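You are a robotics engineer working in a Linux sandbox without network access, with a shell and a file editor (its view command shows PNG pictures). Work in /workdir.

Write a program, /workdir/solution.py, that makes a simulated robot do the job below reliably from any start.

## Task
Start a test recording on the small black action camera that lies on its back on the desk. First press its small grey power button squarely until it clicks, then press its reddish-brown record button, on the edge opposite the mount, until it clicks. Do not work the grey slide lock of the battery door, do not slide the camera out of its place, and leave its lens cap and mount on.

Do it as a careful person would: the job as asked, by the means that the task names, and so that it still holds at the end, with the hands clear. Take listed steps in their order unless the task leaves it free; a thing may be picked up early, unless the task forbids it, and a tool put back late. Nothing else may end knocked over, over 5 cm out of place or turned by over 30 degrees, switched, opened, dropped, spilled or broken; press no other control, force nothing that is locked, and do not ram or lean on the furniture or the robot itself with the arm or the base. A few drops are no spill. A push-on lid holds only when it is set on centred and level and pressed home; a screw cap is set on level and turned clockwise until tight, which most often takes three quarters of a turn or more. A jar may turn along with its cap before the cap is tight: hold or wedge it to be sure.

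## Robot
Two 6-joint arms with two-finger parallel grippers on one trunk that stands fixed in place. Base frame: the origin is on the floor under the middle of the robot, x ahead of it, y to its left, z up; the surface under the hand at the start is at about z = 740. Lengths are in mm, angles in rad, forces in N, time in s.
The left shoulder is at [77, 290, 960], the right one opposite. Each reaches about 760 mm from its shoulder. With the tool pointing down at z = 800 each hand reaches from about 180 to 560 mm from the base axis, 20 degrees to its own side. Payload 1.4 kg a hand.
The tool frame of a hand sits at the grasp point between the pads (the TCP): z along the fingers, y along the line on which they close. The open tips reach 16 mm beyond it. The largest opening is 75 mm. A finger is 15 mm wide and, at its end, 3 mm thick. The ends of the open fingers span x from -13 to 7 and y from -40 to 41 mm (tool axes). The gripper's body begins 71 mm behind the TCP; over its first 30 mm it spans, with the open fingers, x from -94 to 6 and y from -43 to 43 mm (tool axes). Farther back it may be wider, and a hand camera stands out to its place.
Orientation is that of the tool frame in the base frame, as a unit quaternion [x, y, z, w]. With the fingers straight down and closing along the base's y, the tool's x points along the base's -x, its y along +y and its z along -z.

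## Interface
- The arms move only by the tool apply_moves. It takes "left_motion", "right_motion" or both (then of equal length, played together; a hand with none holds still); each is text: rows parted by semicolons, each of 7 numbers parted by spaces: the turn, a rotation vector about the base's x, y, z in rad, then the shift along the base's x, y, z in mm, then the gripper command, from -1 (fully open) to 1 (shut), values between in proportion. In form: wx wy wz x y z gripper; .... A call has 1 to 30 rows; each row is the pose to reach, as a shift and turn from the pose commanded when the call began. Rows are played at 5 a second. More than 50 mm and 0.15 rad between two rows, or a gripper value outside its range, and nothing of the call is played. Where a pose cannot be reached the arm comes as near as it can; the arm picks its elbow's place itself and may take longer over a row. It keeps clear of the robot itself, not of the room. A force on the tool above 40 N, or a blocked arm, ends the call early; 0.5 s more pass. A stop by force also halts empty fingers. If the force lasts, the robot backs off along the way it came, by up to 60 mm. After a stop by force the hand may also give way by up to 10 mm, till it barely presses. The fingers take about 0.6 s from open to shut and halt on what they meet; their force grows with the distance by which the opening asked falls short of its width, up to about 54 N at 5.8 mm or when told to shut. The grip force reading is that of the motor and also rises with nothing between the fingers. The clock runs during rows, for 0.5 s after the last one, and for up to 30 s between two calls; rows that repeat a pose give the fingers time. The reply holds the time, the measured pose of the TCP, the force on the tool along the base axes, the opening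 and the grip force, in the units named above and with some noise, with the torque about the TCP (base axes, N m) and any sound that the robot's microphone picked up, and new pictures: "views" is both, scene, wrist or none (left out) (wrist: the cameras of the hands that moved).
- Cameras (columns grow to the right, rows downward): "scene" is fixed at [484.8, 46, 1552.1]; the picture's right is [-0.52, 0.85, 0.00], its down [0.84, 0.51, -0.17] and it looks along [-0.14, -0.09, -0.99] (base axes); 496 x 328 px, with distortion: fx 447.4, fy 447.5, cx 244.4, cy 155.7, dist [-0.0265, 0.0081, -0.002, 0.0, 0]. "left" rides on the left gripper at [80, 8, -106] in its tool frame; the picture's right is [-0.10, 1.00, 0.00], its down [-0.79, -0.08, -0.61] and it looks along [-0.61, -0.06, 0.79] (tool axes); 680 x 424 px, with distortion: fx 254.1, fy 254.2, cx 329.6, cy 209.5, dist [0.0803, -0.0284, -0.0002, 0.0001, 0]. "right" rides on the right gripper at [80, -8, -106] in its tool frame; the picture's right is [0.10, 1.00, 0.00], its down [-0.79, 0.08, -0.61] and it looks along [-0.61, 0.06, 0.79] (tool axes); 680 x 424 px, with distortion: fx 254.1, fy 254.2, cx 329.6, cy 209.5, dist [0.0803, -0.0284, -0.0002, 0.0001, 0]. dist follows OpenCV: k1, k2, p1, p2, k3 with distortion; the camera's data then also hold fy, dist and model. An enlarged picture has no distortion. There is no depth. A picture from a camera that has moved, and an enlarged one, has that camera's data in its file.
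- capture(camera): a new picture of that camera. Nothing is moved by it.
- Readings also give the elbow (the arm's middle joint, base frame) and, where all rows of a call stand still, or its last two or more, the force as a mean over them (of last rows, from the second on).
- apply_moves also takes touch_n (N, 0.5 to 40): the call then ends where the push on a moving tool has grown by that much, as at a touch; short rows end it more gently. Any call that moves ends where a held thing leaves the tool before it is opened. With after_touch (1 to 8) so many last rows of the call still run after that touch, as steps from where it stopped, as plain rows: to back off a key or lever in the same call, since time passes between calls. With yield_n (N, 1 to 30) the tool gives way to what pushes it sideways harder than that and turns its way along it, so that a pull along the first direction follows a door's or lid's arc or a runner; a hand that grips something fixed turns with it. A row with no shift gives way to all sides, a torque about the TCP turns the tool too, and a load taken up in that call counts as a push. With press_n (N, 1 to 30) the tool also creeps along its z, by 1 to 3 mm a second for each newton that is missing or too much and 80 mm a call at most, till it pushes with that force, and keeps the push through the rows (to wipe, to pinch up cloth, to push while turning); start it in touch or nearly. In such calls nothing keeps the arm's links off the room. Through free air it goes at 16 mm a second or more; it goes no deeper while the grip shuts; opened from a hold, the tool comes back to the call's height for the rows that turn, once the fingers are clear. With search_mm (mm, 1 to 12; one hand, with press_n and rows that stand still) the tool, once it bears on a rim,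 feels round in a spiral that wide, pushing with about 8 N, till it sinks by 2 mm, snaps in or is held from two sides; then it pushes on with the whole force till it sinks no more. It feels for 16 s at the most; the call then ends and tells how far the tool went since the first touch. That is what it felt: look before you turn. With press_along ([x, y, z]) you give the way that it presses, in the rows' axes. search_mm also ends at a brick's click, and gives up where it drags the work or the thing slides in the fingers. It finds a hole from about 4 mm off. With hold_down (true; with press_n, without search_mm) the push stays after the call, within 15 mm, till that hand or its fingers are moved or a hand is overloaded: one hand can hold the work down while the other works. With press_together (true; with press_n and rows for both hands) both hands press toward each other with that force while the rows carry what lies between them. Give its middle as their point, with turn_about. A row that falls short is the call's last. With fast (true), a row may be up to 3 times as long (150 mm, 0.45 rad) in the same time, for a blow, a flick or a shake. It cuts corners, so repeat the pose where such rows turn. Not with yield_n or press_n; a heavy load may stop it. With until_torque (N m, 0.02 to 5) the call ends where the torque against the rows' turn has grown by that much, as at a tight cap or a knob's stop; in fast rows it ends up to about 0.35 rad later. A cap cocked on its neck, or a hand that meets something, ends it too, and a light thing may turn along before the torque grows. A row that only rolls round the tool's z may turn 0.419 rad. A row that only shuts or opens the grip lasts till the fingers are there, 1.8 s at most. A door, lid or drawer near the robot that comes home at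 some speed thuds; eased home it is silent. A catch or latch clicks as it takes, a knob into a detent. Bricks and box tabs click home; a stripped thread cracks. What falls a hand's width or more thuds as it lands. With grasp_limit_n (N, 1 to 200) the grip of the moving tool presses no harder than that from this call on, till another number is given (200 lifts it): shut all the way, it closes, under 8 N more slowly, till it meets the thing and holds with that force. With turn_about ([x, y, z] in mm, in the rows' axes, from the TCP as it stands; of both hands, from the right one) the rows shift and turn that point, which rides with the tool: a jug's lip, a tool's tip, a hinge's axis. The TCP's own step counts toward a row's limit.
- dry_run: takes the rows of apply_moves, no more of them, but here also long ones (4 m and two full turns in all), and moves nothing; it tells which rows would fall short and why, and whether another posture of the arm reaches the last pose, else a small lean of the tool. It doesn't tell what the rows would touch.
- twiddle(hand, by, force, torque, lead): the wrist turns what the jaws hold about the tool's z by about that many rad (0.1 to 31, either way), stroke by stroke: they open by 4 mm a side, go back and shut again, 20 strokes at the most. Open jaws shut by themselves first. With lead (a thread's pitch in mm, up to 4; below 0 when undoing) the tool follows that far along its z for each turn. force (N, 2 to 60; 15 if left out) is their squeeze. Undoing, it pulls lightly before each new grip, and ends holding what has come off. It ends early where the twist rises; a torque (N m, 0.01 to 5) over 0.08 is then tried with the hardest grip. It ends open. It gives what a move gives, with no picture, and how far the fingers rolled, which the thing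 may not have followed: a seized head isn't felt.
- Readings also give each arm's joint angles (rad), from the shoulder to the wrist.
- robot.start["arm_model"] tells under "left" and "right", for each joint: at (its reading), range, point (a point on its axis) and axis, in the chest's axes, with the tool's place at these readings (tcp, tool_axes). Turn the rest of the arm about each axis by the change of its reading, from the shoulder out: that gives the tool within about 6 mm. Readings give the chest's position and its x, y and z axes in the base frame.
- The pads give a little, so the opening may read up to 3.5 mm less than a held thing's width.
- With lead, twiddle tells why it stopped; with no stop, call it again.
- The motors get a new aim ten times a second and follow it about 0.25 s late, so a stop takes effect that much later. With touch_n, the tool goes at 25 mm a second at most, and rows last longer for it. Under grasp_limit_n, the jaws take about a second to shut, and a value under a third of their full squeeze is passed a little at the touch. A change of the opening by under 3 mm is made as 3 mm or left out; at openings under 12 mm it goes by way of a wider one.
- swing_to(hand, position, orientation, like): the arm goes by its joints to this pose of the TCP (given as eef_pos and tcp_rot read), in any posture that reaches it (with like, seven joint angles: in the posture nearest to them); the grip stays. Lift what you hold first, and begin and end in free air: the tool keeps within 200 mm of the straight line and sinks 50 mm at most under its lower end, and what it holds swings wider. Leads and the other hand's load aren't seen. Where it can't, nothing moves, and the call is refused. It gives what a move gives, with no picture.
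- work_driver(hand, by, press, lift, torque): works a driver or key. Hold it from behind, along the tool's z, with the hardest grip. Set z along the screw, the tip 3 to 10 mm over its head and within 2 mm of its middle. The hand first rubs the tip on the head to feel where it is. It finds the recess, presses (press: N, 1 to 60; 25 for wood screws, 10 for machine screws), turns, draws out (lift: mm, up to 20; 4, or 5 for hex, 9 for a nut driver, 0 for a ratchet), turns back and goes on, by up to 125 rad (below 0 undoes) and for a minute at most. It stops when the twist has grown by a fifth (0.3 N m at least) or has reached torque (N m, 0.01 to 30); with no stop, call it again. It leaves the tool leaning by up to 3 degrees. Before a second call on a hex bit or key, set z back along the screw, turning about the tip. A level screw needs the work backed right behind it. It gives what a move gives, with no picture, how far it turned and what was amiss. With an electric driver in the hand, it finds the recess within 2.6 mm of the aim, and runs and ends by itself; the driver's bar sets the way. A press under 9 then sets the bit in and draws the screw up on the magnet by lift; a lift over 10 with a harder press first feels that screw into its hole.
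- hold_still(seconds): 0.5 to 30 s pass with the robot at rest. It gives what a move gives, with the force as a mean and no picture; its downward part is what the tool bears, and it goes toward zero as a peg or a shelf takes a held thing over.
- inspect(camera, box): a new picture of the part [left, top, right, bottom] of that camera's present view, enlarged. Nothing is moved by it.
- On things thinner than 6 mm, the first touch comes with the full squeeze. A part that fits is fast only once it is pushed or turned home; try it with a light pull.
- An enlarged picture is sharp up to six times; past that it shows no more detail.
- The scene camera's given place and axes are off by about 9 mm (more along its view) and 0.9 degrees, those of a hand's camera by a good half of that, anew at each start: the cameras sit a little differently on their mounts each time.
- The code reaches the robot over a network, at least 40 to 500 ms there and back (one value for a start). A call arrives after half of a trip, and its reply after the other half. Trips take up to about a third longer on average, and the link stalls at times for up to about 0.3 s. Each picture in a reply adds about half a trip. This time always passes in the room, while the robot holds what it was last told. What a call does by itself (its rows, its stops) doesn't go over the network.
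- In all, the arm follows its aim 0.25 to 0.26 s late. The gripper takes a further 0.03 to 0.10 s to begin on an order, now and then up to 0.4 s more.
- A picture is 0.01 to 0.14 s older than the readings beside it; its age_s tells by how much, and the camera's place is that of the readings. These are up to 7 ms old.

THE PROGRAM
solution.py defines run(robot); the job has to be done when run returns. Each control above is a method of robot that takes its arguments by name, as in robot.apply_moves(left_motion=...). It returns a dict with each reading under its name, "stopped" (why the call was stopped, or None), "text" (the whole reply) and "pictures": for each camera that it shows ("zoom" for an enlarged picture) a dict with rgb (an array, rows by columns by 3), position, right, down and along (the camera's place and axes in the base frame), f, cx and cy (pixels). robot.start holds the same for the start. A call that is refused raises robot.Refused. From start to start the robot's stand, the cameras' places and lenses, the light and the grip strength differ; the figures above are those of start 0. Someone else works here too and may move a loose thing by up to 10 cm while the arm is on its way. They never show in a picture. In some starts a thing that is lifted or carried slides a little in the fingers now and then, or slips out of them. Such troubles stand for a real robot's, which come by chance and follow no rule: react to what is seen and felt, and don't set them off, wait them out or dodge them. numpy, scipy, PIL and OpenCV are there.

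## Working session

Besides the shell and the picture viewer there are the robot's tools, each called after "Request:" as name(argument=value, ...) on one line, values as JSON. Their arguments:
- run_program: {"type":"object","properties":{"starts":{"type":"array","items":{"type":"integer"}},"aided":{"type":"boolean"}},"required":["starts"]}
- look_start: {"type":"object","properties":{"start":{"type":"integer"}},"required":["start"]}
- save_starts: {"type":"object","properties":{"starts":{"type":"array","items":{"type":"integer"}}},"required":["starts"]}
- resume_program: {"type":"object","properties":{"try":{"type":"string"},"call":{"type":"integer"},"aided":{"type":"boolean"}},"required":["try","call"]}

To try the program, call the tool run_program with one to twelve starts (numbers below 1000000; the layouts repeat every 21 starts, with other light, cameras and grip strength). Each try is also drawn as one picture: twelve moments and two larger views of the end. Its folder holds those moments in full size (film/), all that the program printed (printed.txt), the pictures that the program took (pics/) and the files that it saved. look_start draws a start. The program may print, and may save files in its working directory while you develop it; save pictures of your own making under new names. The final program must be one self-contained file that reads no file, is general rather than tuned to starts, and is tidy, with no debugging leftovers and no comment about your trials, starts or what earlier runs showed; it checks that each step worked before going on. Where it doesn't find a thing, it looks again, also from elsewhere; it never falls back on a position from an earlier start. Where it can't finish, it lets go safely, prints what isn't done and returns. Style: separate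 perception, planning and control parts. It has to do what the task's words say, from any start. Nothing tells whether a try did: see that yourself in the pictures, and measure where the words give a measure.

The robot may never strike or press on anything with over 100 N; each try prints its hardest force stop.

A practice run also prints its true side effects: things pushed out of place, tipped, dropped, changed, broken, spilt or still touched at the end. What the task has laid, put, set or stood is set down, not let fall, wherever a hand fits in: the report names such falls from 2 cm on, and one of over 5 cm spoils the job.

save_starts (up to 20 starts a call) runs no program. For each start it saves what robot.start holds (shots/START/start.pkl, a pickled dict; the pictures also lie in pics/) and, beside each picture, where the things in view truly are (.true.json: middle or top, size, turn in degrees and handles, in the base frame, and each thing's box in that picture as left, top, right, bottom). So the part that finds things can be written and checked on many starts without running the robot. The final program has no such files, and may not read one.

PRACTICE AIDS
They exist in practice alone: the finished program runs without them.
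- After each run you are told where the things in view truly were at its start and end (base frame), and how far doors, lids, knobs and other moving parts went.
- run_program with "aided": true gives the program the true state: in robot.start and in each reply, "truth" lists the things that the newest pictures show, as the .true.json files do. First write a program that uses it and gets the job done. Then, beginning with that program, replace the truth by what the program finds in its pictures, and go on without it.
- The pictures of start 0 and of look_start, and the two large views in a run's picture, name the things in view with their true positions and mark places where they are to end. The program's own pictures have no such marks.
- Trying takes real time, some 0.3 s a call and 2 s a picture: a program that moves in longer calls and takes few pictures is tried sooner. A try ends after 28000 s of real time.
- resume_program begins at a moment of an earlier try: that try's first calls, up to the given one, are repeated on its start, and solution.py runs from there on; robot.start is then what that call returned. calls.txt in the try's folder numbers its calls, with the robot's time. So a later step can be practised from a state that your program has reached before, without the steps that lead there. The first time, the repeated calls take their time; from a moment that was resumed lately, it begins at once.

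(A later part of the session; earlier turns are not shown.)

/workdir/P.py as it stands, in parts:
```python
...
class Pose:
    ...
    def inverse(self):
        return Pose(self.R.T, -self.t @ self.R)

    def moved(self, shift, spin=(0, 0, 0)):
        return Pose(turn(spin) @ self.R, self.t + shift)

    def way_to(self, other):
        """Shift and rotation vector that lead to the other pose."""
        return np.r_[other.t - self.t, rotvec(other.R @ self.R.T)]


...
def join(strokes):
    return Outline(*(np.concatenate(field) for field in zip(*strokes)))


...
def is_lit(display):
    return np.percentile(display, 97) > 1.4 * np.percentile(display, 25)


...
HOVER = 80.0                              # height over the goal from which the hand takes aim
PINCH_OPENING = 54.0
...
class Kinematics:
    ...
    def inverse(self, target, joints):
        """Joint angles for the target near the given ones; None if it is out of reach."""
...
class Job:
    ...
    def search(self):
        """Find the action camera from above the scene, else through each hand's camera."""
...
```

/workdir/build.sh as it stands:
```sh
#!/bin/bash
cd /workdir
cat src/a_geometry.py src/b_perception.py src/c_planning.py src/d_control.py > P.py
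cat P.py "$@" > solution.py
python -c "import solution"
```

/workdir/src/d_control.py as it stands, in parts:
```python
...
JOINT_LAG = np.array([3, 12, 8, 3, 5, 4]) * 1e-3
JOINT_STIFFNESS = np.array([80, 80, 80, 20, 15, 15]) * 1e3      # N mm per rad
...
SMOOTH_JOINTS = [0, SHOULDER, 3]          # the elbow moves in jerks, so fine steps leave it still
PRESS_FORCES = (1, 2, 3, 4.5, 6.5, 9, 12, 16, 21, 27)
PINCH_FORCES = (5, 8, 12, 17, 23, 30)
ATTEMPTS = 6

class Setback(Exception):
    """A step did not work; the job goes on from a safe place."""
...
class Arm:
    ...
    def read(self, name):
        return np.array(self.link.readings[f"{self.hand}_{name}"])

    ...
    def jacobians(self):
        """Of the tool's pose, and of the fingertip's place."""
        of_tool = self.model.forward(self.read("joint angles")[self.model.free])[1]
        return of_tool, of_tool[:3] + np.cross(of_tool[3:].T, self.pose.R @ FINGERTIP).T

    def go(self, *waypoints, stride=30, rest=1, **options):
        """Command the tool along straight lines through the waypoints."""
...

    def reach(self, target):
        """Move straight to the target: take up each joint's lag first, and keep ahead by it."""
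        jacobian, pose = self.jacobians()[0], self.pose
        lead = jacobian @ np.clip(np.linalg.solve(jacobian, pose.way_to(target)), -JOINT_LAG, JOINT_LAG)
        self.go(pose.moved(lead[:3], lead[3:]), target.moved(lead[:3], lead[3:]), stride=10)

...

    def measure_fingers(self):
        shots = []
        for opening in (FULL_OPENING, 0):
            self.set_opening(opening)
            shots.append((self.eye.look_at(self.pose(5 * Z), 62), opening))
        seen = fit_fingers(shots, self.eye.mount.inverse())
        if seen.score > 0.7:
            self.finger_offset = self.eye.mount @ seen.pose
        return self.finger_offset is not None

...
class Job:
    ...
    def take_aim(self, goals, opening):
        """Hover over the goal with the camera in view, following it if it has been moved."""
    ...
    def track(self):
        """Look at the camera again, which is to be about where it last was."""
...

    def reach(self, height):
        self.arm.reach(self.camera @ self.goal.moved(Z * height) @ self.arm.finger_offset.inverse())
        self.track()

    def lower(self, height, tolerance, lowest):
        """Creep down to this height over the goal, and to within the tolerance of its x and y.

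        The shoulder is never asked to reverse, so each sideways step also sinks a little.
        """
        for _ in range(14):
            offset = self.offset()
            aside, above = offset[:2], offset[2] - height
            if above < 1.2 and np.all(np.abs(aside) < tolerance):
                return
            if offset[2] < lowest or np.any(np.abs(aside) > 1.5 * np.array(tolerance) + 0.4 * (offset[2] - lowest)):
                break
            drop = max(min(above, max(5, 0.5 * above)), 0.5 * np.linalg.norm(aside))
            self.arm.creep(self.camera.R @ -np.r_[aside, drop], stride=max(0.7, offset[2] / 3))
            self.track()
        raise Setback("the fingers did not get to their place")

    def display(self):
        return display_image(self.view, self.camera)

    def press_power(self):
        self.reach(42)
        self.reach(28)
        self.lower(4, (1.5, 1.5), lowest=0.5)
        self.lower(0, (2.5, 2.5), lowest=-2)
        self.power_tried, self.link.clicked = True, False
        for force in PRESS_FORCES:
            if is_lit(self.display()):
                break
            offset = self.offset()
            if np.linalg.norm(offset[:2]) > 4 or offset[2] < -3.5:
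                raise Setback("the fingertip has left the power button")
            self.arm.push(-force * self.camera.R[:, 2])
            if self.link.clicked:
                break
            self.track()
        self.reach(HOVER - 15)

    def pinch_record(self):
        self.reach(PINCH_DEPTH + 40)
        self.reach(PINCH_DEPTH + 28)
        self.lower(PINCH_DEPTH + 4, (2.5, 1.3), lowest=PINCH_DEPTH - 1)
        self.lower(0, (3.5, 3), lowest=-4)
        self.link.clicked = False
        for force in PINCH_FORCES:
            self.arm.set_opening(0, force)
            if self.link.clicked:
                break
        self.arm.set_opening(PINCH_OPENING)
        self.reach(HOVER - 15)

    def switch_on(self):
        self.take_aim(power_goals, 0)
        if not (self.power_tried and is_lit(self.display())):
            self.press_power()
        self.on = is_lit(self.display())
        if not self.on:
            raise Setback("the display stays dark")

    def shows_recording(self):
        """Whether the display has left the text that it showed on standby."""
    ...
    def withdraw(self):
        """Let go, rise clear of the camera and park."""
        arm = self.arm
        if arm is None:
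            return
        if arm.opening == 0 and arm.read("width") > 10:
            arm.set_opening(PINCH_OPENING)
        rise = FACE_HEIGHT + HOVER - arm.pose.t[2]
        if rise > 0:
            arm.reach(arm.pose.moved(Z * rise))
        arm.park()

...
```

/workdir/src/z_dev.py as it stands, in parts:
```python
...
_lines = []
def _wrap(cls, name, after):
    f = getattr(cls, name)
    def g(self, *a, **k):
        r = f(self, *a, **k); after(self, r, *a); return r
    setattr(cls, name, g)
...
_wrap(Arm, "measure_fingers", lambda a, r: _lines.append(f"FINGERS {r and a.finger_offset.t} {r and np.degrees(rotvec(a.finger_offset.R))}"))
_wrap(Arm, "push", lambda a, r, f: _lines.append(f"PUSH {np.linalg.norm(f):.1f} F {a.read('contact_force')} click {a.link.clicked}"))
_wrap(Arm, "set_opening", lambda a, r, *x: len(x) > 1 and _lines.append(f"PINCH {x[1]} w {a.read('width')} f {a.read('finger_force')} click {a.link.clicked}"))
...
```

Request:
run_program(starts=[3,2,1])

```text
start 3: the program ran to its end; ended at 237 s after 258 calls; force stops 0; side effects: none; picture: runs/015_start3/film.png
truly, at the start (base frame, mm): camera power button middle [520.0, 42.0, 768.0], slid to -0.0 (shut 0.0, open 1.0); camera record button middle [515.0, 9.0, 752.0], slid to -0.0 (shut 0.0, open 1.0); fitted adhesive base middle [502.0, 88.0, 758.0], turned -6.0 degrees; mount buckle middle [503.0, 81.0, 757.0], turned to 0.0 degrees (shut 0.0, open 50.0); black lens cap middle [483.0, 26.0, 771.0], turned -3.0 degrees; tilting camera mount middle [501.0, 66.0, 756.0], turned -3.0 degrees; action camera middle [499.0, 34.0, 757.0], turned -3.0 degrees; mount thumb screw middle [524.0, 68.0, 757.0], turned to 0.0 degrees (shut 0.0, open 180.0); camera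 battery door middle [533.0, 31.0, 754.0], turned to 0.2 degrees (shut 0.0, open 90.0); black storage case zip middle [570.0, -245.0, 767.0], slid to 0.0 (shut 104.0, open 0.0); blue storage case zip middle [635.0, 107.0, 766.0], slid to 104.0 (shut 104.0, open 0.0); housing buckle middle [645.0, -131.0, 757.0], turned to 0.0 degrees (shut 0.0, open -50.0); parcel scale tare button middle [584.0, 365.0, 759.0], slid to -0.0 (shut 0.0, open 2.0); housing thumb screw middle [650.0, -105.0, 757.0], turned to 0.0 degrees (shut 0.0, open 180.0); black storage case middle [643.0, -284.0, 758.0], turned -80.0 degrees; blue storage case lid middle [704.0, 154.0, 799.0], turned to -0.0 degrees (shut 0.0, open 180.0)
truly, at the end (base frame, mm): camera power button middle [518.0, 41.0, 767.0], slid to -0.0 (shut 0.0, open 1.0); camera record button middle [513.0, 8.0, 752.0], slid to -0.0 (shut 0.0, open 1.0); black storage case zip middle [570.0, -245.0, 767.0], slid to 0.0 (shut 104.0, open 0.0); parcel scale tare button middle [584.0, 365.0, 759.0], slid to -0.0 (shut 0.0, open 2.0); fitted adhesive base middle [500.0, 87.0, 758.0], turned -6.0 degrees; mount buckle middle [501.0, 80.0, 757.0], turned to 1.5 degrees (shut 0.0, open 50.0); tilting camera mount middle [499.0, 65.0, 756.0], turned -3.0 degrees; black lens cap middle [481.0, 25.0, 771.0], turned -3.0 degrees; mount thumb screw middle [522.0, 67.0, 756.0], turned to 0.0 degrees (shut 0.0, open 180.0); action camera middle [497.0, 33.0, 757.0], turned -3.0 degrees; battery door slide lock middle [531.0, 40.0, 766.0], slid to -0.0 (shut 0.0, open 5.0); black storage case middle [643.0, -284.0, 758.0], turned -80.0 degrees; camera battery door middle [531.0, 31.0, 754.0], turned to 0.2 degrees (shut 0.0, open 90.0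); steel pin middle [651.0, -322.0, 747.0], turned -70.0 degrees; blue storage case zip middle [635.0, 107.0, 766.0], slid to 104.0 (shut 104.0, open 0.0); contents leaflet middle [664.0, -227.0, 740.0], its own corners [[612.0, -189.0, 740.0], [611.0, -263.0, 740.0], [716.0, -264.0, 740.0], [717.0, -190.0, 741.0]], 100% lying open
truly, parts that move: camera power button slides from 0 (shut) to 1 (open) mm: -0 at the start, -0 to 1.2 on the way, -0 at the end; camera record button slides from 0 (shut) to 1 (open) mm: -0 at the start, -0 to -0 on the way, -0 at the end; mount buckle turns from 0 (shut) to 50 (open) degrees: 0 at the start, 0 to 1.5 on the way, 1.5 at the end; mount thumb screw turns from 0 (shut) to 180 (open) degrees: 0 at the start, 0 to 0 on the way, 0 at the end; camera battery door turns from 0 (shut) to 90 (open) degrees: 0.2 at the start, 0.2 to 0.2 on the way, 0.2 at the end; black storage case zip slides from 104 (shut) to 0 (open) mm: 0 at the start, 0 to 0 on the way, 0 at the end; blue storage case zip slides from 104 (shut) to 0 (open) mm: 104 at the start, 104 to 104 on the way, 104 at the end; housing buckle turns from 0 (shut) to -50 (open) degrees: 0 at the start, 0 to 0 on the way, 0 at the end
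(4, 1, 2) [ 0.  -0.2  6.9] [-2.2  0.7 -1.4] F 5 down ok 1 up ok 0 [ 0.8  1.5 21.3]
(6.5, 1, 2) [-0.   0.6  5.8] [-2.4  1.9 -1.2] F 7 down ok 1 up ok 0 [-4.3  2.9 14.9]
(4, 1, 5) [-0.6  0.4  7.7] [-3.1  0.7 -1.6] F 6 down ok 1 up ok 0 [-1.6  1.8 20.5]
(4, 4, 2) [-0.4  0.2  6.3] [-3.5  0.8 -1.3] F 5 down ok 1 up ok 0 [-0.9  1.4 18.3]
(4, 1, 2) [-0.1  1.   5.8] [-2.6  1.5 -1. ] F 5 down ok 1 up ok 0 [-2.2  1.6 13.9]
(6.5, 1, 2) [-1.   0.5  6.4] [-2.2  1.8 -1.7] F 8 down ok 1 up ok 0 [-3.8  3.3 15.3]
(4, 1, 5) [-0.3 -0.5  7.6] [-1.8  1.3 -1.5] F 6 down ok 1 up BAD 1 [ 1.4  2.3 17.3]
(4, 4, 2) [0.4 0.5 8. ] [-1.7  1.3 -1.2] F 6 down BAD 1 up ok 0 [-1.3  2.9 18.1]
(4, 1, 2) [ 0.1 -0.4  7.5] [-1.2  1.7 -0.2] F 5 down ok 1 up ok 0 [-0.9  3.3 18.6]
(6.5, 1, 2) [-0.2 -0.7  8. ] [-2.1  0.6 -1.2] F 7 down ok 1 up ok 0 [-0.9  1.5 20.6]
(4, 1, 5) [-0.7  1.1  6.2] [-2.4  1.1 -1.4] F 5 down BAD 2 up ok 0 [-0.6  2.5 19.6]
(4, 4, 2) [-0.   0.5  7.5] [-1.4  1.8 -1.2] F 5 down ok 1 up ok 0 [-3.   3.7 14.7]
(4, 1, 2) [-0.4 -0.1  5.5] [-1.9  1.4 -1.3] F 5 down ok 1 up ok 0 [-0.   2.  12.4]
(6.5, 1, 2) [-0.2  0.8  6.2] [-2.3  1.4 -1.2] F 7 down ok 1 up ok 0 [ 1.   1.7 18.3]
(4, 1, 5) [-0.2  0.3  5.4] [-2.5  0.8 -1.5] F 5 down ok 1 up ok 0 [-0.   1.3 15.9]
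(4, 4, 2) [-0.7  1.3  5.2] [-1.3  1.1 -1. ] F 5 down ok 1 up ok 0 [-2.2  3.4 17.1]

start 2: the program crashed; ended at 31 s after 27 calls; force stops 1, the hardest at 40 N; side effects: power key is still touched; picture: runs/015_start2/film.png
truly, at the start (base frame, mm): black lens cap middle [533.0, 26.0, 771.0], turned -3.0 degrees; black storage case zip middle [620.0, -245.0, 767.0], slid to 0.0 (shut 104.0, open 0.0); action camera middle [549.0, 34.0, 757.0], turned -3.0 degrees; fitted adhesive base middle [552.0, 88.0, 758.0], turned -6.0 degrees; mount buckle middle [553.0, 81.0, 757.0], turned to 0.0 degrees (shut 0.0, open 50.0); tilting camera mount middle [551.0, 66.0, 756.0], turned -3.0 degrees; mount thumb screw middle [574.0, 68.0, 757.0], turned to 0.0 degrees (shut 0.0, open 180.0); housing buckle middle [695.0, -131.0, 757.0], turned to 0.0 degrees (shut 0.0, open -50.0); housing thumb screw middle [700.0, -105.0, 757.0], turned to 0.0 degrees (shut 0.0, open 180.0); black storage case middle [693.0, -284.0, 758.0], turned -80.0 degrees; contents leaflet middle [714.0, -227.0, 740.0], its own corners [[662.0, -189.0, 740.0], [661.0, -263.0, 740.0], [766.0, -264.0, 740.0], [767.0, -190.0, 741.0]], 100% lying open; steel pin middle [701.0, -322.0, 747.0], turned -70.0 degrees; grey lens cloth middle [728.0, -122.0, 741.0], its own corners [[678.0, -53.0, 741.0], [672.0, -186.0, 743.0], [777.0, -191.0, 742.0], [784.0, -57.0, 741.0]], 100% lying open; clear cloth sleeve middle [728.0, -117.0, 741.0]; clear dive housing middle [732.0, -112.0, 764.0], turned -78.0 degrees; housing latch middle [731.0, -69.0, 754.0], turned to -0.0 degrees (shut 0.0, open 80.0)
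truly, at the end (base frame, mm): camera power button middle [571.0, 42.0, 768.0], slid to 0.0 (shut 0.0, open 1.0); camera record button middle [565.0, 8.0, 752.0], slid to -0.0 (shut 0.0, open 1.0); battery door slide lock middle [583.0, 41.0, 766.0], slid to 0.0 (shut 0.0, open 5.0); mount thumb screw middle [574.0, 67.0, 756.0], turned to 0.0 degrees (shut 0.0, open 180.0); tilting camera mount middle [551.0, 65.0, 756.0], turned -3.0 degrees; camera battery door middle [584.0, 31.0, 754.0], turned to 0.2 degrees (shut 0.0, open 90.0); action camera middle [550.0, 33.0, 757.0], turned -3.0 degrees; black lens cap middle [534.0, 25.0, 771.0], turned -3.0 degrees; mount buckle middle [553.0, 80.0, 757.0], turned to 0.2 degrees (shut 0.0, open 50.0); fitted adhesive base middle [552.0, 87.0, 758.0], turned -6.0 degrees; blue storage case zip middle [685.0, 107.0, 766.0], slid to 104.0 (shut 104.0, open 0.0); housing thumb screw middle [700.0, -105.0, 757.0], turned to 0.0 degrees (shut 0.0, open 180.0); housing latch middle [731.0, -69.0, 754.0], turned to -0.0 degrees (shut 0.0, open 80.0); blue storage case lid middle [754.0, 154.0, 799.0], turned to -0.0 degrees (shut 0.0, open 180.0); blue storage case middle [753.0, 154.0, 758.0], turned -94.0 degrees; housing buckle middle [695.0, -131.0, 757.0], turned to 0.0 degrees (shut 0.0, open -50.0)
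truly, parts that move: black storage case zip slides from 104 (shut) to 0 (open) mm: 0 at the start, 0 to 0 on the way, 0 at the end; mount buckle turns from 0 (shut) to 50 (open) degrees: 0 at the start, 0 to 0.2 on the way, 0.2 at the end; mount thumb screw turns from 0 (shut) to 180 (open) degrees: 0 at the start, 0 to 0 on the way, 0 at the end; housing buckle turns from 0 (shut) to -50 (open) degrees: 0 at the start, 0 to 0 on the way, 0 at the end; housing thumb screw turns from 0 (shut) to 180 (open) degrees: 0 at the start, 0 to 0 on the way, 0 at the end; housing latch turns from 0 (shut) to 80 (open) degrees: -0 at the start, -0 to -0 on the way, -0 at the end; parcel scale tare button slides from 0 (shut) to 2 (open) mm: -0 at the start, -0 to -0 on the way, -0 at the end; camera power button slides from 0 (shut) to 1 (open) mm: -0 at the start, -0 to -0 on the way, 0 at the end
Traceback (most recent call last):
  File "solution.py", line 940, in run
    d = tap_down(j.arm, j.camera.R @ -off, -F * j.camera.R[:, 2], down)
  File "solution.py", line 906, in tap_down
    arm.go(*[begin.moved(w[:3] * k / down, w[3:] * k / down) for k in range(1, down + 1)], stride=49)
    ~~~~~~^^^^^^^^^^^^^^^^^^^^^^^^^^^^^^^^^^^^^^^^^^^^^^^^^^^^^^^^^^^^^^^^^^^^^^^^^^^^^^^^^^^^^^^^^^^
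  File "solution.py", line 635, in go
    raise Setback(f"the {self.hand} arm was stopped: {stopped}")
<run_path>.Setback: the left arm was stopped: stopped in row 2 (left hand): the force on the tool passed its limit at 40 N (the readings are from after the stop); the commanded pose is now the measured one

start 1: the program ran to its end; ended at 308 s after 276 calls; force stops 0; side effects: none; picture: runs/015_start1/film.png
truly, at the start (base frame, mm): camera power button middle [570.0, 92.0, 768.0], slid to -0.0 (shut 0.0, open 1.0); camera record button middle [565.0, 59.0, 752.0], slid to -0.0 (shut 0.0, open 1.0); black lens cap middle [533.0, 76.0, 771.0], turned -3.0 degrees; fitted adhesive base middle [552.0, 138.0, 758.0], turned -6.0 degrees; mount buckle middle [553.0, 131.0, 757.0], turned to 0.0 degrees (shut 0.0, open 50.0); tilting camera mount middle [551.0, 116.0, 756.0], turned -3.0 degrees; action camera middle [549.0, 84.0, 757.0], turned -3.0 degrees; mount thumb screw middle [574.0, 118.0, 757.0], turned to 0.0 degrees (shut 0.0, open 180.0); blue storage case zip middle [685.0, 157.0, 766.0], slid to 104.0 (shut 104.0, open 0.0); black storage case zip middle [620.0, -195.0, 767.0], slid to 0.0 (shut 104.0, open 0.0); parcel scale tare button middle [634.0, 415.0, 759.0], slid to -0.0 (shut 0.0, open 2.0); blue storage case lid middle [754.0, 204.0, 799.0], turned to -0.0 degrees (shut 0.0, open 180.0); blue storage case middle [753.0, 204.0, 758.0], turned -94.0 degrees; housing buckle middle [695.0, -81.0, 757.0], turned to 0.0 degrees (shut 0.0, open -50.0); housing thumb screw middle [700.0, -55.0, 757.0], turned to 0.0 degrees (shut 0.0, open 180.0); housing latch middle [731.0, -19.0, 754.0], turned to -0.0 degrees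 (shut 0.0, open 80.0)
truly, at the end (base frame, mm): camera power button middle [570.0, 90.0, 767.0], slid to -0.0 (shut 0.0, open 1.0); camera record button middle [564.0, 57.0, 752.0], slid to -0.0 (shut 0.0, open 1.0); fitted adhesive base middle [552.0, 136.0, 758.0], turned -7.0 degrees; mount buckle middle [553.0, 129.0, 757.0], turned to 1.1 degrees (shut 0.0, open 50.0); black lens cap middle [532.0, 75.0, 771.0], turned -4.0 degrees; tilting camera mount middle [551.0, 114.0, 756.0], turned -4.0 degrees; action camera middle [548.0, 82.0, 757.0], turned -4.0 degrees; mount thumb screw middle [574.0, 115.0, 756.0], turned to 0.0 degrees (shut 0.0, open 180.0); black storage case zip middle [620.0, -195.0, 767.0], slid to 0.0 (shut 104.0, open 0.0); battery door slide lock middle [582.0, 89.0, 766.0], slid to -0.0 (shut 0.0, open 5.0); parcel scale tare button middle [634.0, 415.0, 759.0], slid to -0.0 (shut 0.0, open 2.0); camera battery door middle [583.0, 79.0, 754.0], turned to 0.2 degrees (shut 0.0, open 90.0)
truly, parts that move: camera power button slides from 0 (shut) to 1 (open) mm: -0 at the start, -0 to 1.2 on the way, -0 at the end; camera record button slides from 0 (shut) to 1 (open) mm: -0 at the start, -0 to -0 on the way, -0 at the end; mount buckle turns from 0 (shut) to 50 (open) degrees: 0 at the start, 0 to 1.1 on the way, 1.1 at the end; mount thumb screw turns from 0 (shut) to 180 (open) degrees: 0 at the start, 0 to 0 on the way, 0 at the end; blue storage case zip slides from 104 (shut) to 0 (open) mm: 104 at the start, 104 to 104 on the way, 104 at the end; black storage case zip slides from 104 (shut) to 0 (open) mm: 0 at the start, 0 to 0 on the way, 0 at the end; parcel scale tare button slides from 0 (shut) to 2 (open) mm: -0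 at the start, -0 to -0 on the way, -0 at the end; blue storage case lid turns from 0 (shut) to 180 (open) degrees: -0 at the start, -0 to -0 on the way, -0 at the end
(4, 1, 2) [0.9 0.4 7.4] [-2.4  1.  -0.8] F 5 down ok 1 up ok 0 [-1.6  1.7 14. ]
(6.5, 1, 2) [-0.9  0.   4.5] [-2.8  1.  -0.9] F 7 down ok 1 up ok 0 [-1.2  1.9 16.6]
(4, 1, 5) [0.6 0.4 7.3] [-2.   1.6 -1.1] F 6 down ok 1 up ok 0 [ 0.5  1.9 20.8]
(4, 4, 2) [0.1 0.3 7.5] [-2.8  1.  -0.9] F 7 down BAD 2 up ok 0 [-0.3  2.1 18.6]
(4, 1, 2) [-1.2  0.5  4.8] [-3.3  1.  -0.9] F 6 down ok 1 up ok 0 [-5.1  1.9  9.2]
(6.5, 1, 2) [ 0.3 -0.   6.4] [-2.1  0.8 -1.2] F 8 down ok 1 up ok 0 [-1.9  1.8 16. ]
(4, 1, 5) [-0.4  1.1  5.4] [-1.9  1.  -0.9] F 5 down ok 1 up ok 0 [-0.2  2.7 18.4]
(4, 4, 2) [-0.2 -0.1  5.9] [-1.3  0.8 -1.1] F 4 down ok 1 up ok 0 [-2.4  1.9 14.4]
(4, 1, 2) [0.5 0.2 6.7] [-1.6  0.9 -1. ] F 6 down ok 1 up ok 0 [-0.1  0.8 19.1]
(6.5, 1, 2) [ 0.5 -0.   6.8] [-1.7  0.2 -0.8] F 8 down ok 1 up ok 0 [-2.1  0.6 10.3]
(4, 1, 5) [0.6 0.5 7.4] [-2.4  1.3 -1.2] F 7 down ok 1 up ok 0 [ 1.2  2.5 20.5]
(4, 4, 2) [0.1 0.8 4.7] [-2.2  1.1 -0.8] F 6 down ok 1 up ok 0 [ 1.8  1.1 20.1]
(4, 1, 2) [ 1.2 -0.2  2.2] [ 0.1 -0.2 -1.1] F 5 down ok 1 up ok 0 [ 1.1  1.4 11.7]
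(6.5, 1, 2) [-0.7  0.3  3.2] [-2.2  1.  -1.1] F 9 down ok 1 up ok 0 [-2.   0.7 14.4]
(4, 1, 5) [-0.9 -0.4  7.2] [-2.8  0.5 -0.9] F 4 down ok 1 up ok 0 [-1.   1.2 17.1]
(4, 4, 2) [-0.2  0.1  8.1] [-1.4 -0.1 -0.9] F 5 down BAD 1 up ok 0 [-2.3  1.6 14.6]
```

```bash
cd /workdir && python - <<'E'
import re
p='src/d_control.py'; s=open(p).read()
s=s.replace("PRESS_FORCES = (1, 2, 3, 4.5, 6.5, 9, 12, 16, 21, 27)","PRESS_FORCES = (3.8, 7, 11, 16, 22)")
s=s.replace("ATTEMPTS = 6","ATTEMPTS = 10")
a=s.index("    def reach(self, target):"); b=s.index("    def measure_fingers")
s=s[:a]+'''    def reach(self, target, stride):
        """Move straight to the target: take up each joint's lag first, and keep ahead by it."""
        jacobian, pose = self.jacobians()[0], self.pose
        lead = jacobian @ np.clip(np.linalg.solve(jacobian, pose.way_to(target)), -JOINT_LAG, JOINT_LAG)
        self.go(pose.moved(lead[:3], lead[3:]), target.moved(lead[:3], lead[3:]), stride=stride)

    def lead_by(self, angles, stride):
        """Put each joint's aim this far ahead of where the joint stands."""
        way = self.jacobians()[0] @ angles
        self.go(self.pose.moved(way[:3], way[3:]), stride=stride)

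    def joint_steps(self, shift):
        steps = np.zeros(6)
        steps[SMOOTH_JOINTS] = np.linalg.solve(self.jacobians()[1][:, SMOOTH_JOINTS], shift)
        return steps

    def creep(self, shift):
        """Shift the fingertip by a few mm. A joint that sticks is led farther each time."""
        (of_tool, of_tip), steps = self.jacobians(), self.joint_steps(shift)
        lead, way = np.linalg.solve(of_tool, self.pose.way_to(self.aim)), np.sign(steps)
        needed = np.abs(steps) * np.linalg.norm(of_tip, axis=0) > 0.25
        moving = way * np.maximum(np.abs(steps) + JOINT_LAG, way * lead + np.minimum(np.abs(steps), 0.003))
        self.lead_by(np.where(needed, moving, np.clip(lead, -JOINT_LAG / 3, JOINT_LAG / 3)), stride=3)

    def press(self, gap, force):
        """Cross the gap and bear on what the fingertip meets, with this force vector.

        The force is put on at once: a button that is pressed timidly bounces and switches twice.
        """
        steps, load = self.joint_steps(gap), self.jacobians()[1].T @ force / JOINT_STIFFNESS
        self.lead_by(steps + np.sign(steps) * JOINT_LAG + load, stride=45)

'''+s[b:]
s=s.replace('''    def reach(self, height):
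        self.arm.reach(self.camera @ self.goal.moved(Z * height) @ self.arm.finger_offset.inverse())
''','''    def reach(self, height, stride=10):
        self.arm.reach(self.camera @ self.goal.moved(Z * height) @ self.arm.finger_offset.inverse(), stride)
''')
s=s.replace("self.arm.creep(self.camera.R @ -np.r_[aside, drop], stride=max(0.7, offset[2] / 3))","self.arm.creep(self.camera.R @ -np.r_[aside, drop])")
a=s.index("    def press_power"); b=s.index("    def pinch_record")
s=s[:a]+'''    def press_power(self):
        self.reach(42)
        self.reach(28)
        self.link.clicked = False
        self.lower(4.5, (1.5, 1.5), lowest=0.5)
        self.power_tried, was_lit = True, is_lit(self.display())
        for force in PRESS_FORCES:
            if self.link.clicked or is_lit(self.display()) != was_lit:
                break
            offset, normal = self.offset(), self.camera.R[:, 2]
            if np.linalg.norm(offset[:2]) > 5 or offset[2] < -3.5:
                raise Setback("the fingertip has left the power button")
            self.arm.press(-max(offset[2], 0.5) * normal, -force * normal)
            self.track()
        self.reach(HOVER - 15, stride=30)

'''+s[b:]
s=s.replace("arm.reach(arm.pose.moved(Z * rise))","arm.reach(arm.pose.moved(Z * rise), stride=25)")
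open(p,'w').write(s)
p='src/z_dev.py'; s=open(p).read()
s=s.replace('''_wrap(Arm, "push", lambda a, r, f: _lines.append(f"PUSH''','''_wrap(Arm, "press", lambda a, r, g, f: _lines.append(f"PRESS''')
open(p,'w').write(s)
E
cat > src/x_repeat.py <<'E'


def run(robot):
    j = Job(robot)
    j.take_aim(power_goals, 0)
    res = ""
    for rep in range(11):
        a = is_lit(j.display())
        try:
            j.press_power()
        except Setback as s:
            print(s); j.reach(65, 25); continue
        res += "+" if a != is_lit(j.display()) else "B"
    print("power", res)
    j.power_tried = True
    j.switch_on()
    j.take_aim(record_goals, PINCH_OPENING)
    res = ""
    a = j.shows_recording()
    for rep in range(6):
        try:
            j.pinch_record()
        except Setback as s:
            print(s); j.reach(65, 25); continue
        b = j.shows_recording(); res += "+" if a != b else "B"; a = b
    print("record", res)
    j.withdraw()
E
./build.sh src/x_repeat.py src/z_dev.py
```

```text
(no output)
```

Request:
run_program(starts=[2,1,3], aided=true)

```text
start 2: the program ran to its end; ended at 345 s after 329 calls; force stops 0; side effects: none; picture: runs/016_start2/film.png
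truly, at the start (base frame, mm): black lens cap middle [533.0, 26.0, 771.0], turned -3.0 degrees; black storage case zip middle [620.0, -245.0, 767.0], slid to 0.0 (shut 104.0, open 0.0); action camera middle [549.0, 34.0, 757.0], turned -3.0 degrees; fitted adhesive base middle [552.0, 88.0, 758.0], turned -6.0 degrees; mount buckle middle [553.0, 81.0, 757.0], turned to 0.0 degrees (shut 0.0, open 50.0); tilting camera mount middle [551.0, 66.0, 756.0], turned -3.0 degrees; mount thumb screw middle [574.0, 68.0, 757.0], turned to 0.0 degrees (shut 0.0, open 180.0); housing buckle middle [695.0, -131.0, 757.0], turned to 0.0 degrees (shut 0.0, open -50.0); housing thumb screw middle [700.0, -105.0, 757.0], turned to 0.0 degrees (shut 0.0, open 180.0); black storage case middle [693.0, -284.0, 758.0], turned -80.0 degrees; contents leaflet middle [714.0, -227.0, 740.0], its own corners [[662.0, -189.0, 740.0], [661.0, -263.0, 740.0], [766.0, -264.0, 740.0], [767.0, -190.0, 741.0]], 100% lying open; steel pin middle [701.0, -322.0, 747.0], turned -70.0 degrees; grey lens cloth middle [728.0, -122.0, 741.0], its own corners [[678.0, -53.0, 741.0], [672.0, -186.0, 743.0], [777.0, -191.0, 742.0], [784.0, -57.0, 741.0]], 100% lying open; clear cloth sleeve middle [728.0, -117.0, 741.0]; clear dive housing middle [732.0, -112.0, 764.0], turned -78.0 degrees; housing latch middle [731.0, -69.0, 754.0], turned to -0.0 degrees (shut 0.0, open 80.0)
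truly, at the end (base frame, mm): camera power button middle [571.0, 42.0, 768.0], slid to -0.0 (shut 0.0, open 1.0); camera record button middle [566.0, 9.0, 752.0], slid to -0.0 (shut 0.0, open 1.0); black storage case zip middle [620.0, -245.0, 767.0], slid to 0.0 (shut 104.0, open 0.0); fitted adhesive base middle [551.0, 87.0, 758.0], turned -4.0 degrees; mount buckle middle [552.0, 81.0, 757.0], turned to 0.3 degrees (shut 0.0, open 50.0); parcel scale tare button middle [634.0, 365.0, 759.0], slid to -0.0 (shut 0.0, open 2.0); tilting camera mount middle [550.0, 66.0, 756.0], turned -1.0 degrees; black lens cap middle [534.0, 25.0, 771.0], turned -1.0 degrees; mount thumb screw middle [573.0, 68.0, 757.0], turned to 0.0 degrees (shut 0.0, open 180.0); action camera middle [550.0, 33.0, 757.0], turned -1.0 degrees; battery door slide lock middle [583.0, 42.0, 766.0], slid to 0.0 (shut 0.0, open 5.0)
truly, parts that move: black storage case zip slides from 104 (shut) to 0 (open) mm: 0 at the start, 0 to 0 on the way, 0 at the end; mount buckle turns from 0 (shut) to 50 (open) degrees: 0 at the start, 0 to 0.3 on the way, 0.3 at the end; mount thumb screw turns from 0 (shut) to 180 (open) degrees: 0 at the start, 0 to 0 on the way, 0 at the end; housing buckle turns from 0 (shut) to -50 (open) degrees: 0 at the start, 0 to 0 on the way, 0 at the end; housing thumb screw turns from 0 (shut) to 180 (open) degrees: 0 at the start, 0 to 0 on the way, 0 at the end; housing latch turns from 0 (shut) to 80 (open) degrees: -0 at the start, -0 to -0 on the way, -0 at the end; parcel scale tare button slides from 0 (shut) to 2 (open) mm: -0 at the start, -0 to -0 on the way, -0 at the end; camera power button slides from 0 (shut) to 1 (open) mm: -0 at the start, -0 to 1.2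 on the way, -0 at the end
power +++++++++++
record ++++++

start 1: the program ran to its end; ended at 413 s after 331 calls; force stops 0; side effects: none; picture: runs/016_start1/film.png
truly, at the start (base frame, mm): camera power button middle [570.0, 92.0, 768.0], slid to -0.0 (shut 0.0, open 1.0); camera record button middle [565.0, 59.0, 752.0], slid to -0.0 (shut 0.0, open 1.0); black lens cap middle [533.0, 76.0, 771.0], turned -3.0 degrees; fitted adhesive base middle [552.0, 138.0, 758.0], turned -6.0 degrees; mount buckle middle [553.0, 131.0, 757.0], turned to 0.0 degrees (shut 0.0, open 50.0); tilting camera mount middle [551.0, 116.0, 756.0], turned -3.0 degrees; action camera middle [549.0, 84.0, 757.0], turned -3.0 degrees; mount thumb screw middle [574.0, 118.0, 757.0], turned to 0.0 degrees (shut 0.0, open 180.0); blue storage case zip middle [685.0, 157.0, 766.0], slid to 104.0 (shut 104.0, open 0.0); black storage case zip middle [620.0, -195.0, 767.0], slid to 0.0 (shut 104.0, open 0.0); parcel scale tare button middle [634.0, 415.0, 759.0], slid to -0.0 (shut 0.0, open 2.0); blue storage case lid middle [754.0, 204.0, 799.0], turned to -0.0 degrees (shut 0.0, open 180.0); blue storage case middle [753.0, 204.0, 758.0], turned -94.0 degrees; housing buckle middle [695.0, -81.0, 757.0], turned to 0.0 degrees (shut 0.0, open -50.0); housing thumb screw middle [700.0, -55.0, 757.0], turned to 0.0 degrees (shut 0.0, open 180.0); housing latch middle [731.0, -19.0, 754.0], turned to -0.0 degrees (shut 0.0, open 80.0)
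truly, at the end (base frame, mm): camera power button middle [567.0, 98.0, 768.0], slid to -0.0 (shut 0.0, open 1.0); camera record button middle [564.0, 65.0, 752.0], slid to -0.0 (shut 0.0, open 1.0); fitted adhesive base middle [545.0, 142.0, 758.0], turned -1.0 degrees; mount buckle middle [547.0, 136.0, 757.0], turned to 0.2 degrees (shut 0.0, open 50.0); tilting camera mount middle [546.0, 121.0, 756.0], turned 2.0 degrees; black lens cap middle [531.0, 79.0, 771.0], turned 2.0 degrees; mount thumb screw middle [569.0, 124.0, 757.0], turned to 0.0 degrees (shut 0.0, open 180.0); action camera middle [547.0, 88.0, 757.0], turned 2.0 degrees; black storage case zip middle [620.0, -195.0, 767.0], slid to 0.0 (shut 104.0, open 0.0); battery door slide lock middle [580.0, 98.0, 766.0], slid to -0.0 (shut 0.0, open 5.0); parcel scale tare button middle [634.0, 415.0, 759.0], slid to -0.0 (shut 0.0, open 2.0)
truly, parts that move: camera power button slides from 0 (shut) to 1 (open) mm: -0 at the start, -0 to 1.2 on the way, -0 at the end; camera record button slides from 0 (shut) to 1 (open) mm: -0 at the start, -0 to 1.2 on the way, -0 at the end; mount buckle turns from 0 (shut) to 50 (open) degrees: 0 at the start, 0 to 0.2 on the way, 0.2 at the end; mount thumb screw turns from 0 (shut) to 180 (open) degrees: 0 at the start, 0 to 0 on the way, 0 at the end; blue storage case zip slides from 104 (shut) to 0 (open) mm: 104 at the start, 104 to 104 on the way, 104 at the end; black storage case zip slides from 104 (shut) to 0 (open) mm: 0 at the start, 0 to 0 on the way, 0 at the end; parcel scale tare button slides from 0 (shut) to 2 (open) mm: -0 at the start, -0 to -0 on the way, -0 at the end; blue storage case lid turns from 0 (shut) to 180 (open) degrees: -0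 at the start, -0 to -0 on the way, -0 at the end
power B+++B++++++
the fingers did not get to their place
record +++++

start 3: the program ran to its end; ended at 203 s after 208 calls; force stops 0; side effects: none; picture: runs/016_start3/film.png
truly, at the start (base frame, mm): camera power button middle [520.0, 42.0, 768.0], slid to -0.0 (shut 0.0, open 1.0); camera record button middle [515.0, 9.0, 752.0], slid to -0.0 (shut 0.0, open 1.0); fitted adhesive base middle [502.0, 88.0, 758.0], turned -6.0 degrees; mount buckle middle [503.0, 81.0, 757.0], turned to 0.0 degrees (shut 0.0, open 50.0); black lens cap middle [483.0, 26.0, 771.0], turned -3.0 degrees; tilting camera mount middle [501.0, 66.0, 756.0], turned -3.0 degrees; action camera middle [499.0, 34.0, 757.0], turned -3.0 degrees; mount thumb screw middle [524.0, 68.0, 757.0], turned to 0.0 degrees (shut 0.0, open 180.0); camera battery door middle [533.0, 31.0, 754.0], turned to 0.2 degrees (shut 0.0, open 90.0); black storage case zip middle [570.0, -245.0, 767.0], slid to 0.0 (shut 104.0, open 0.0); blue storage case zip middle [635.0, 107.0, 766.0], slid to 104.0 (shut 104.0, open 0.0); housing buckle middle [645.0, -131.0, 757.0], turned to 0.0 degrees (shut 0.0, open -50.0); parcel scale tare button middle [584.0, 365.0, 759.0], slid to -0.0 (shut 0.0, open 2.0); housing thumb screw middle [650.0, -105.0, 757.0], turned to 0.0 degrees (shut 0.0, open 180.0); black storage case middle [643.0, -284.0, 758.0], turned -80.0 degrees; blue storage case lid middle [704.0, 154.0, 799.0], turned to -0.0 degrees (shut 0.0, open 180.0)
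truly, at the end (base frame, mm): camera power button middle [519.0, 42.0, 768.0], slid to -0.0 (shut 0.0, open 1.0); camera record button middle [513.0, 9.0, 752.0], slid to -0.0 (shut 0.0, open 1.0); battery door slide lock middle [532.0, 41.0, 766.0], slid to -0.0 (shut 0.0, open 5.0); black lens cap middle [482.0, 26.0, 771.0], turned -3.0 degrees; mount thumb screw middle [523.0, 67.0, 757.0], turned to 0.0 degrees (shut 0.0, open 180.0); camera battery door middle [532.0, 31.0, 754.0], turned to 0.2 degrees (shut 0.0, open 90.0); tilting camera mount middle [500.0, 66.0, 756.0], turned -3.0 degrees; action camera middle [498.0, 34.0, 757.0], turned -3.0 degrees; mount buckle middle [502.0, 81.0, 757.0], turned to 0.1 degrees (shut 0.0, open 50.0); fitted adhesive base middle [501.0, 87.0, 758.0], turned -6.0 degrees; blue storage case zip middle [635.0, 107.0, 766.0], slid to 104.0 (shut 104.0, open 0.0); housing thumb screw middle [650.0, -105.0, 757.0], turned to 0.0 degrees (shut 0.0, open 180.0); housing latch middle [681.0, -69.0, 754.0], turned to -0.0 degrees (shut 0.0, open 80.0); blue storage case lid middle [704.0, 154.0, 799.0], turned to -0.0 degrees (shut 0.0, open 180.0); housing buckle middle [645.0, -131.0, 757.0], turned to 0.0 degrees (shut 0.0, open -50.0); blue storage case middle [703.0, 154.0, 758.0], turned -94.0 degrees
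truly, parts that move: camera power button slides from 0 (shut) to 1 (open) mm: -0 at the start, -0 to 1.2 on the way, -0 at the end; camera record button slides from 0 (shut) to 1 (open) mm: -0 at the start, -0 to -0 on the way, -0 at the end; mount buckle turns from 0 (shut) to 50 (open) degrees: 0 at the start, 0 to 0.1 on the way, 0.1 at the end; mount thumb screw turns from 0 (shut) to 180 (open) degrees: 0 at the start, 0 to 0 on the way, 0 at the end; camera battery door turns from 0 (shut) to 90 (open) degrees: 0.2 at the start, 0.2 to 0.2 on the way, 0.2 at the end; black storage case zip slides from 104 (shut) to 0 (open) mm: 0 at the start, 0 to 0 on the way, 0 at the end; blue storage case zip slides from 104 (shut) to 0 (open) mm: 104 at the start, 104 to 104 on the way, 104 at the end; housing buckle turns from 0 (shut) to -50 (open) degrees: 0 at the start, 0 to 0 on the way, 0 at the end
power ++B+B+++B++
Traceback (most recent call last):
  File "solution.py", line 961, in run
    _run(Proxy())
    ~~~~^^^^^^^^^
  File "solution.py", line 913, in run
    j.switch_on()
    ~~~~~~~~~~~^^
  File "solution.py", line 837, in switch_on
    raise Setback("the display stays dark")
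<run_path>.Setback: the display stays dark
```

```bash
cd /workdir && for r in 016_start1 016_start3 016_start2; do echo $r; python - $r <<'E'
import sys,re
L=open(f'runs/{sys.argv[1]}/trace.txt').read().split('\n')
out=[];cur=''
for l in L:
    if l.startswith('tip'):
        v=[float(x) for x in re.match(r'tip \[(.*?)\]',l).group(1).split()]
        lit=float(re.search(r'lit (\S+)',l).group(1))>1.4
        if v[2]<22 : cur+=f" ({v[0]:.0f},{v[1]:.0f},{v[2]:.1f}){'*' if lit else ''}"
        elif v[2]>50 and cur: out.append(cur+(' up*' if lit else ' up'));cur=''
    elif l.startswith('HEARD'): cur+=' C'*l.count('click')
    elif l.startswith('PRESS'): cur+=' P'+l.split()[1]
    elif l.startswith('PINCH'): cur+=' '+' '.join(l.split()[:6])
print('\n'.join(out))
E
done
```

```text
016_start1
 (-0,-0,17.1) (0,0,9.3) (-1,1,5.0) C P3.8 (-2,1,-1.0)* up
 (-0,-0,18.5) (1,0,13.7) (-0,0,7.8) (0,-0,5.7) (1,-0,5.9) (0,-0,3.5) C P3.8 (-2,0,-1.0)* up*
 (0,-1,18.3)* (-1,-1,11.3)* (2,-0,10.2)* (1,1,6.3)* (0,1,2.9)* C P3.8 (-1,1,-0.9) up
 (1,-2,17.5) (2,-0,14.4) (0,1,9.8) (-1,0,3.8) C P3.8 (-2,1,-0.5)* up*
 (-1,-1,15.5)* (-1,0,9.4)* (1,0,5.9)* (1,0,4.8)* C P3.8 (-1,0,-1.3) C up*
 (1,-1,19.2)* (1,-1,13.4)* (1,1,8.8)* (1,1,4.6)* C P3.8 (-1,1,-0.6) up
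 (-2,-0,16.7) (-0,0,10.8) (2,0,8.7) (0,0,1.6) C P3.8 (-0,0,-0.8)* up*
 (-1,-0,15.8)* (-2,1,7.9)* (2,-0,7.9)* (-0,0,3.7)* C P3.8 (-1,1,-0.9) up
 (-1,-1,15.2) (1,-1,10.1) (0,0,3.7) C P3.8 (-1,1,-1.0)* up*
 (-0,-0,16.1)* (-2,-0,8.6)* (2,-1,6.2)* (0,0,2.3)* C P3.8 (-2,1,-0.3) up
 (-2,-0,14.9) (0,0,9.9) (1,-0,6.3) (-0,-0,1.3) C P3.8 (-1,0,-1.0)* up*
 (2,-0,17.5)* (-3,0,13.5)* (0,-2,12.3)* (-3,-0,8.5)* up*
 (2,-1,19.9)* (0,0,15.9)* (-1,1,7.5)* (1,-0,4.4)* (0,0,0.1)* C PINCH 5 w 46.2 f 5.6 up*
 (1,-0,20.5)* (1,-0,15.6)* (2,-1,10.1)* (-0,-0,3.2)* (-1,-0,-2.6)* C PINCH 5 w 46.0 f 7.6 up*
 (-1,1,19.9)* (2,-1,18.3)* (-0,1,14.4)* (-0,-0,7.5)* (0,-0,1.8)* (0,-0,1.4)* (0,-1,-0.9)* C PINCH 5 w 46.0 f 8.5 up*
 (1,-0,17.9)* (1,0,15.6)* (-0,-0,9.2)* (1,-1,5.7)* (0,-1,0.4)* C PINCH 5 w 46.0 f 8.4 up*
 (-0,0,18.5)* (-1,0,15.2)* (-1,0,6.0)* (-2,-0,-0.6)* C PINCH 5 w 46.0 f 7.9 up*
016_start3
 (2,-1,17.1) (2,0,12.8) (-0,1,8.1) (1,-0,3.2) C P3.8 (0,0,-1.5)* up*
 (-1,-1,16.1)* (-1,-1,10.5)* (0,-0,7.3)* (0,0,5.2)* C P3.8 (-2,1,-1.0) up
 (-1,-0,15.1) (2,-2,11.2) (-0,2,5.0) (1,0,3.1) C P3.8 (0,1,-0.6) up
 (-2,-0,16.1) (-0,-0,10.6) (1,-0,5.4) C P3.8 (-0,1,-1.5)* up*
 (-0,-1,16.7)* (1,-1,12.8)* (0,0,5.9)* (0,0,5.1)* C P3.8 (-1,1,-0.7)* up*
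 (-1,-1,16.6)* (-1,0,10.1)* (2,1,6.6)* (0,1,3.9)* C P3.8 (-2,2,-1.4) up
 (1,0,19.0) (2,0,14.1) (0,0,10.0) (-1,1,3.7) C P3.8 (-2,1,-1.4)* up*
 (-2,0,14.1)* (0,1,10.5)* (2,0,7.8)* (0,0,2.9)* C P3.8 (-1,0,-0.9) up
 (-1,0,17.2) (2,-0,13.4) (1,-0,10.7) (1,-0,8.5) (-0,-0,1.6) C P3.8 (-1,0,-0.3) up
 (-2,1,13.6) (1,-1,11.6) (2,0,9.0) (-1,0,5.2) C P3.8 (-2,2,-1.3)* up*
 (-1,-0,14.8)* (-1,1,9.9)* (2,-1,8.9)* (0,-1,5.2)* C P3.8 (-1,1,-0.9) up
 (-0,1,16.2) (-0,0,9.6) (0,-0,3.2) C P3.8 (-0,0,-0.7) up
016_start2
 (0,-0,16.3) (-1,0,9.2) (-0,0,3.7) C P3.8 (-2,1,-1.8)* up*
 (-1,-1,15.3)* (0,-1,11.6)* (1,-0,7.6)* (-1,0,3.6)* C P3.8 (-1,1,-1.5) up
 (-1,-1,16.3) (1,1,9.4) (1,0,5.8) (-0,1,3.3) C P3.8 (-2,1,-1.9)* up*
 (-1,-0,17.1)* (-1,-1,8.7)* (-0,0,4.3)* C P3.8 (-1,1,-1.5) up
 (-1,-0,16.1) (2,-0,12.6) (-1,0,6.5) (-1,0,2.6) C P3.8 (-3,1,-1.7)* up*
 (-1,-1,16.7)* (-0,-0,10.9)* (1,0,8.4)* (0,1,3.2)* C P3.8 (-2,2,-1.5) up
 (-0,-0,14.6) (-0,-0,10.9) (2,0,9.8) (-1,0,2.6) C P3.8 (-2,1,-1.6)* up*
 (-1,-0,17.1)* (1,-0,10.8)* (2,0,8.7)* (-1,1,1.9)* C P3.8 (-3,1,-1.5) up
 (-1,-1,16.8) (1,-1,12.1) (1,-1,9.0) (2,1,4.1) C P3.8 (-0,1,-1.4)* up*
 (-1,0,17.1)* (-2,-0,10.3)* (0,0,5.9)* (-0,1,3.2)* C P3.8 (-1,1,-1.5) up
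 (-0,-1,17.3) (2,-1,13.6) (-1,1,6.5) (-2,1,3.2) (-0,0,2.0) C P3.8 (-1,1,-1.8)* up*
 (0,0,20.3)* (-1,1,13.8)* (1,-0,9.4)* (1,-0,5.6)* (0,-0,-0.4)* C PINCH 5 w 46.0 f 9.2 up*
 (0,-0,18.6)* (-0,-0,15.3)* (1,0,8.5)* (2,-1,4.6)* (0,0,1.0)* C PINCH 5 w 46.2 f 7.2 up*
 (0,-0,18.6)* (1,0,16.9)* (-0,1,14.3)* (-2,1,5.7)* (-0,-0,-1.1)* C PINCH 5 w 46.2 f 6.0 up*
 (-1,0,19.6)* (0,-1,17.2)* (-1,2,10.6)* (3,-0,10.5)* (2,0,9.7)* (-1,1,2.7)* (2,-1,-0.1)* C PINCH 5 w 46.0 f 9.5 up*
 (-2,1,20.7)* (1,-1,16.2)* (1,-0,8.1)* (1,-0,4.6)* (1,-1,2.7)* (1,-0,-0.1)* C PINCH 5 w 46.2 f 6.5 up*
 (1,-1,21.5)* (-2,0,13.8)* (-1,1,5.7)* (-0,0,0.8)* C PINCH 5 w 46.2 f 6.7 up*
```

```bash
cd /workdir && python - <<'E'
p='src/d_control.py'; s=open(p).read()
s=s.replace("PRESS_FORCES = (3.8, 7, 11, 16, 22)","PRESS_FORCES = (5.5, 9, 13, 18, 24)")
s=s.replace("self.lower(4.5, (1.5, 1.5), lowest=0.5)","self.lower(3, (1.5, 1.5), lowest=0.5)")
s=s.replace('''            self.track()
        self.reach(HOVER - 15, stride=30)
''','''            self.track()
        self.arm.press(25 * Z, 0 * Z)
        self.reach(HOVER - 15)
''')
open(p,'w').write(s)
E
cat > src/x_repeat.py <<'E'


def run(robot):
    j = Job(robot)
    j.take_aim(power_goals, 0)
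    res = ""
    for rep in range(14):
        a = is_lit(j.display())
        try:
            j.press_power()
        except Setback as s:
            print(s); j.reach(65, 25); continue
        res += "+" if a != is_lit(j.display()) else "B"
    print("power", res)
    j.withdraw()
E
cat > tr.py <<'E'
import sys,re
for d in sys.argv[1:]:
    L=open(f'{d}/trace.txt').read().split('\n');print(d)
    out=[];cur=''
    for l in L:
        if l.startswith('tip'):
            v=[float(x) for x in re.match(r'tip \[(.*?)\]',l).group(1).split()]
            lit=float(re.search(r'lit (\S+)',l).group(1))>1.4
            if v[2]<22 : cur+=f" ({v[0]:.0f},{v[1]:.0f},{v[2]:.1f}){'*' if lit else ''}"
            elif v[2]>50 and cur: out.append(cur+(' up*' if lit else ' up')+(' ncc'+l.split('ncc')[1] if 'ncc' in l else ''));cur=''
        elif l.startswith('HEARD'): cur+=' C'*l.count('click')+(' '+l if 'click' not in l else '')
        elif l.startswith('PRESS') and float(l.split()[1])>0: cur+=' P'+l.split()[1]
        elif l.startswith('PINCH'): cur+=' '+' '.join(l.split()[:6])
    print('\n'.join(out+[cur]).rstrip())
E
./build.sh src/x_repeat.py src/z_dev.py
```

```text
(no output)
```

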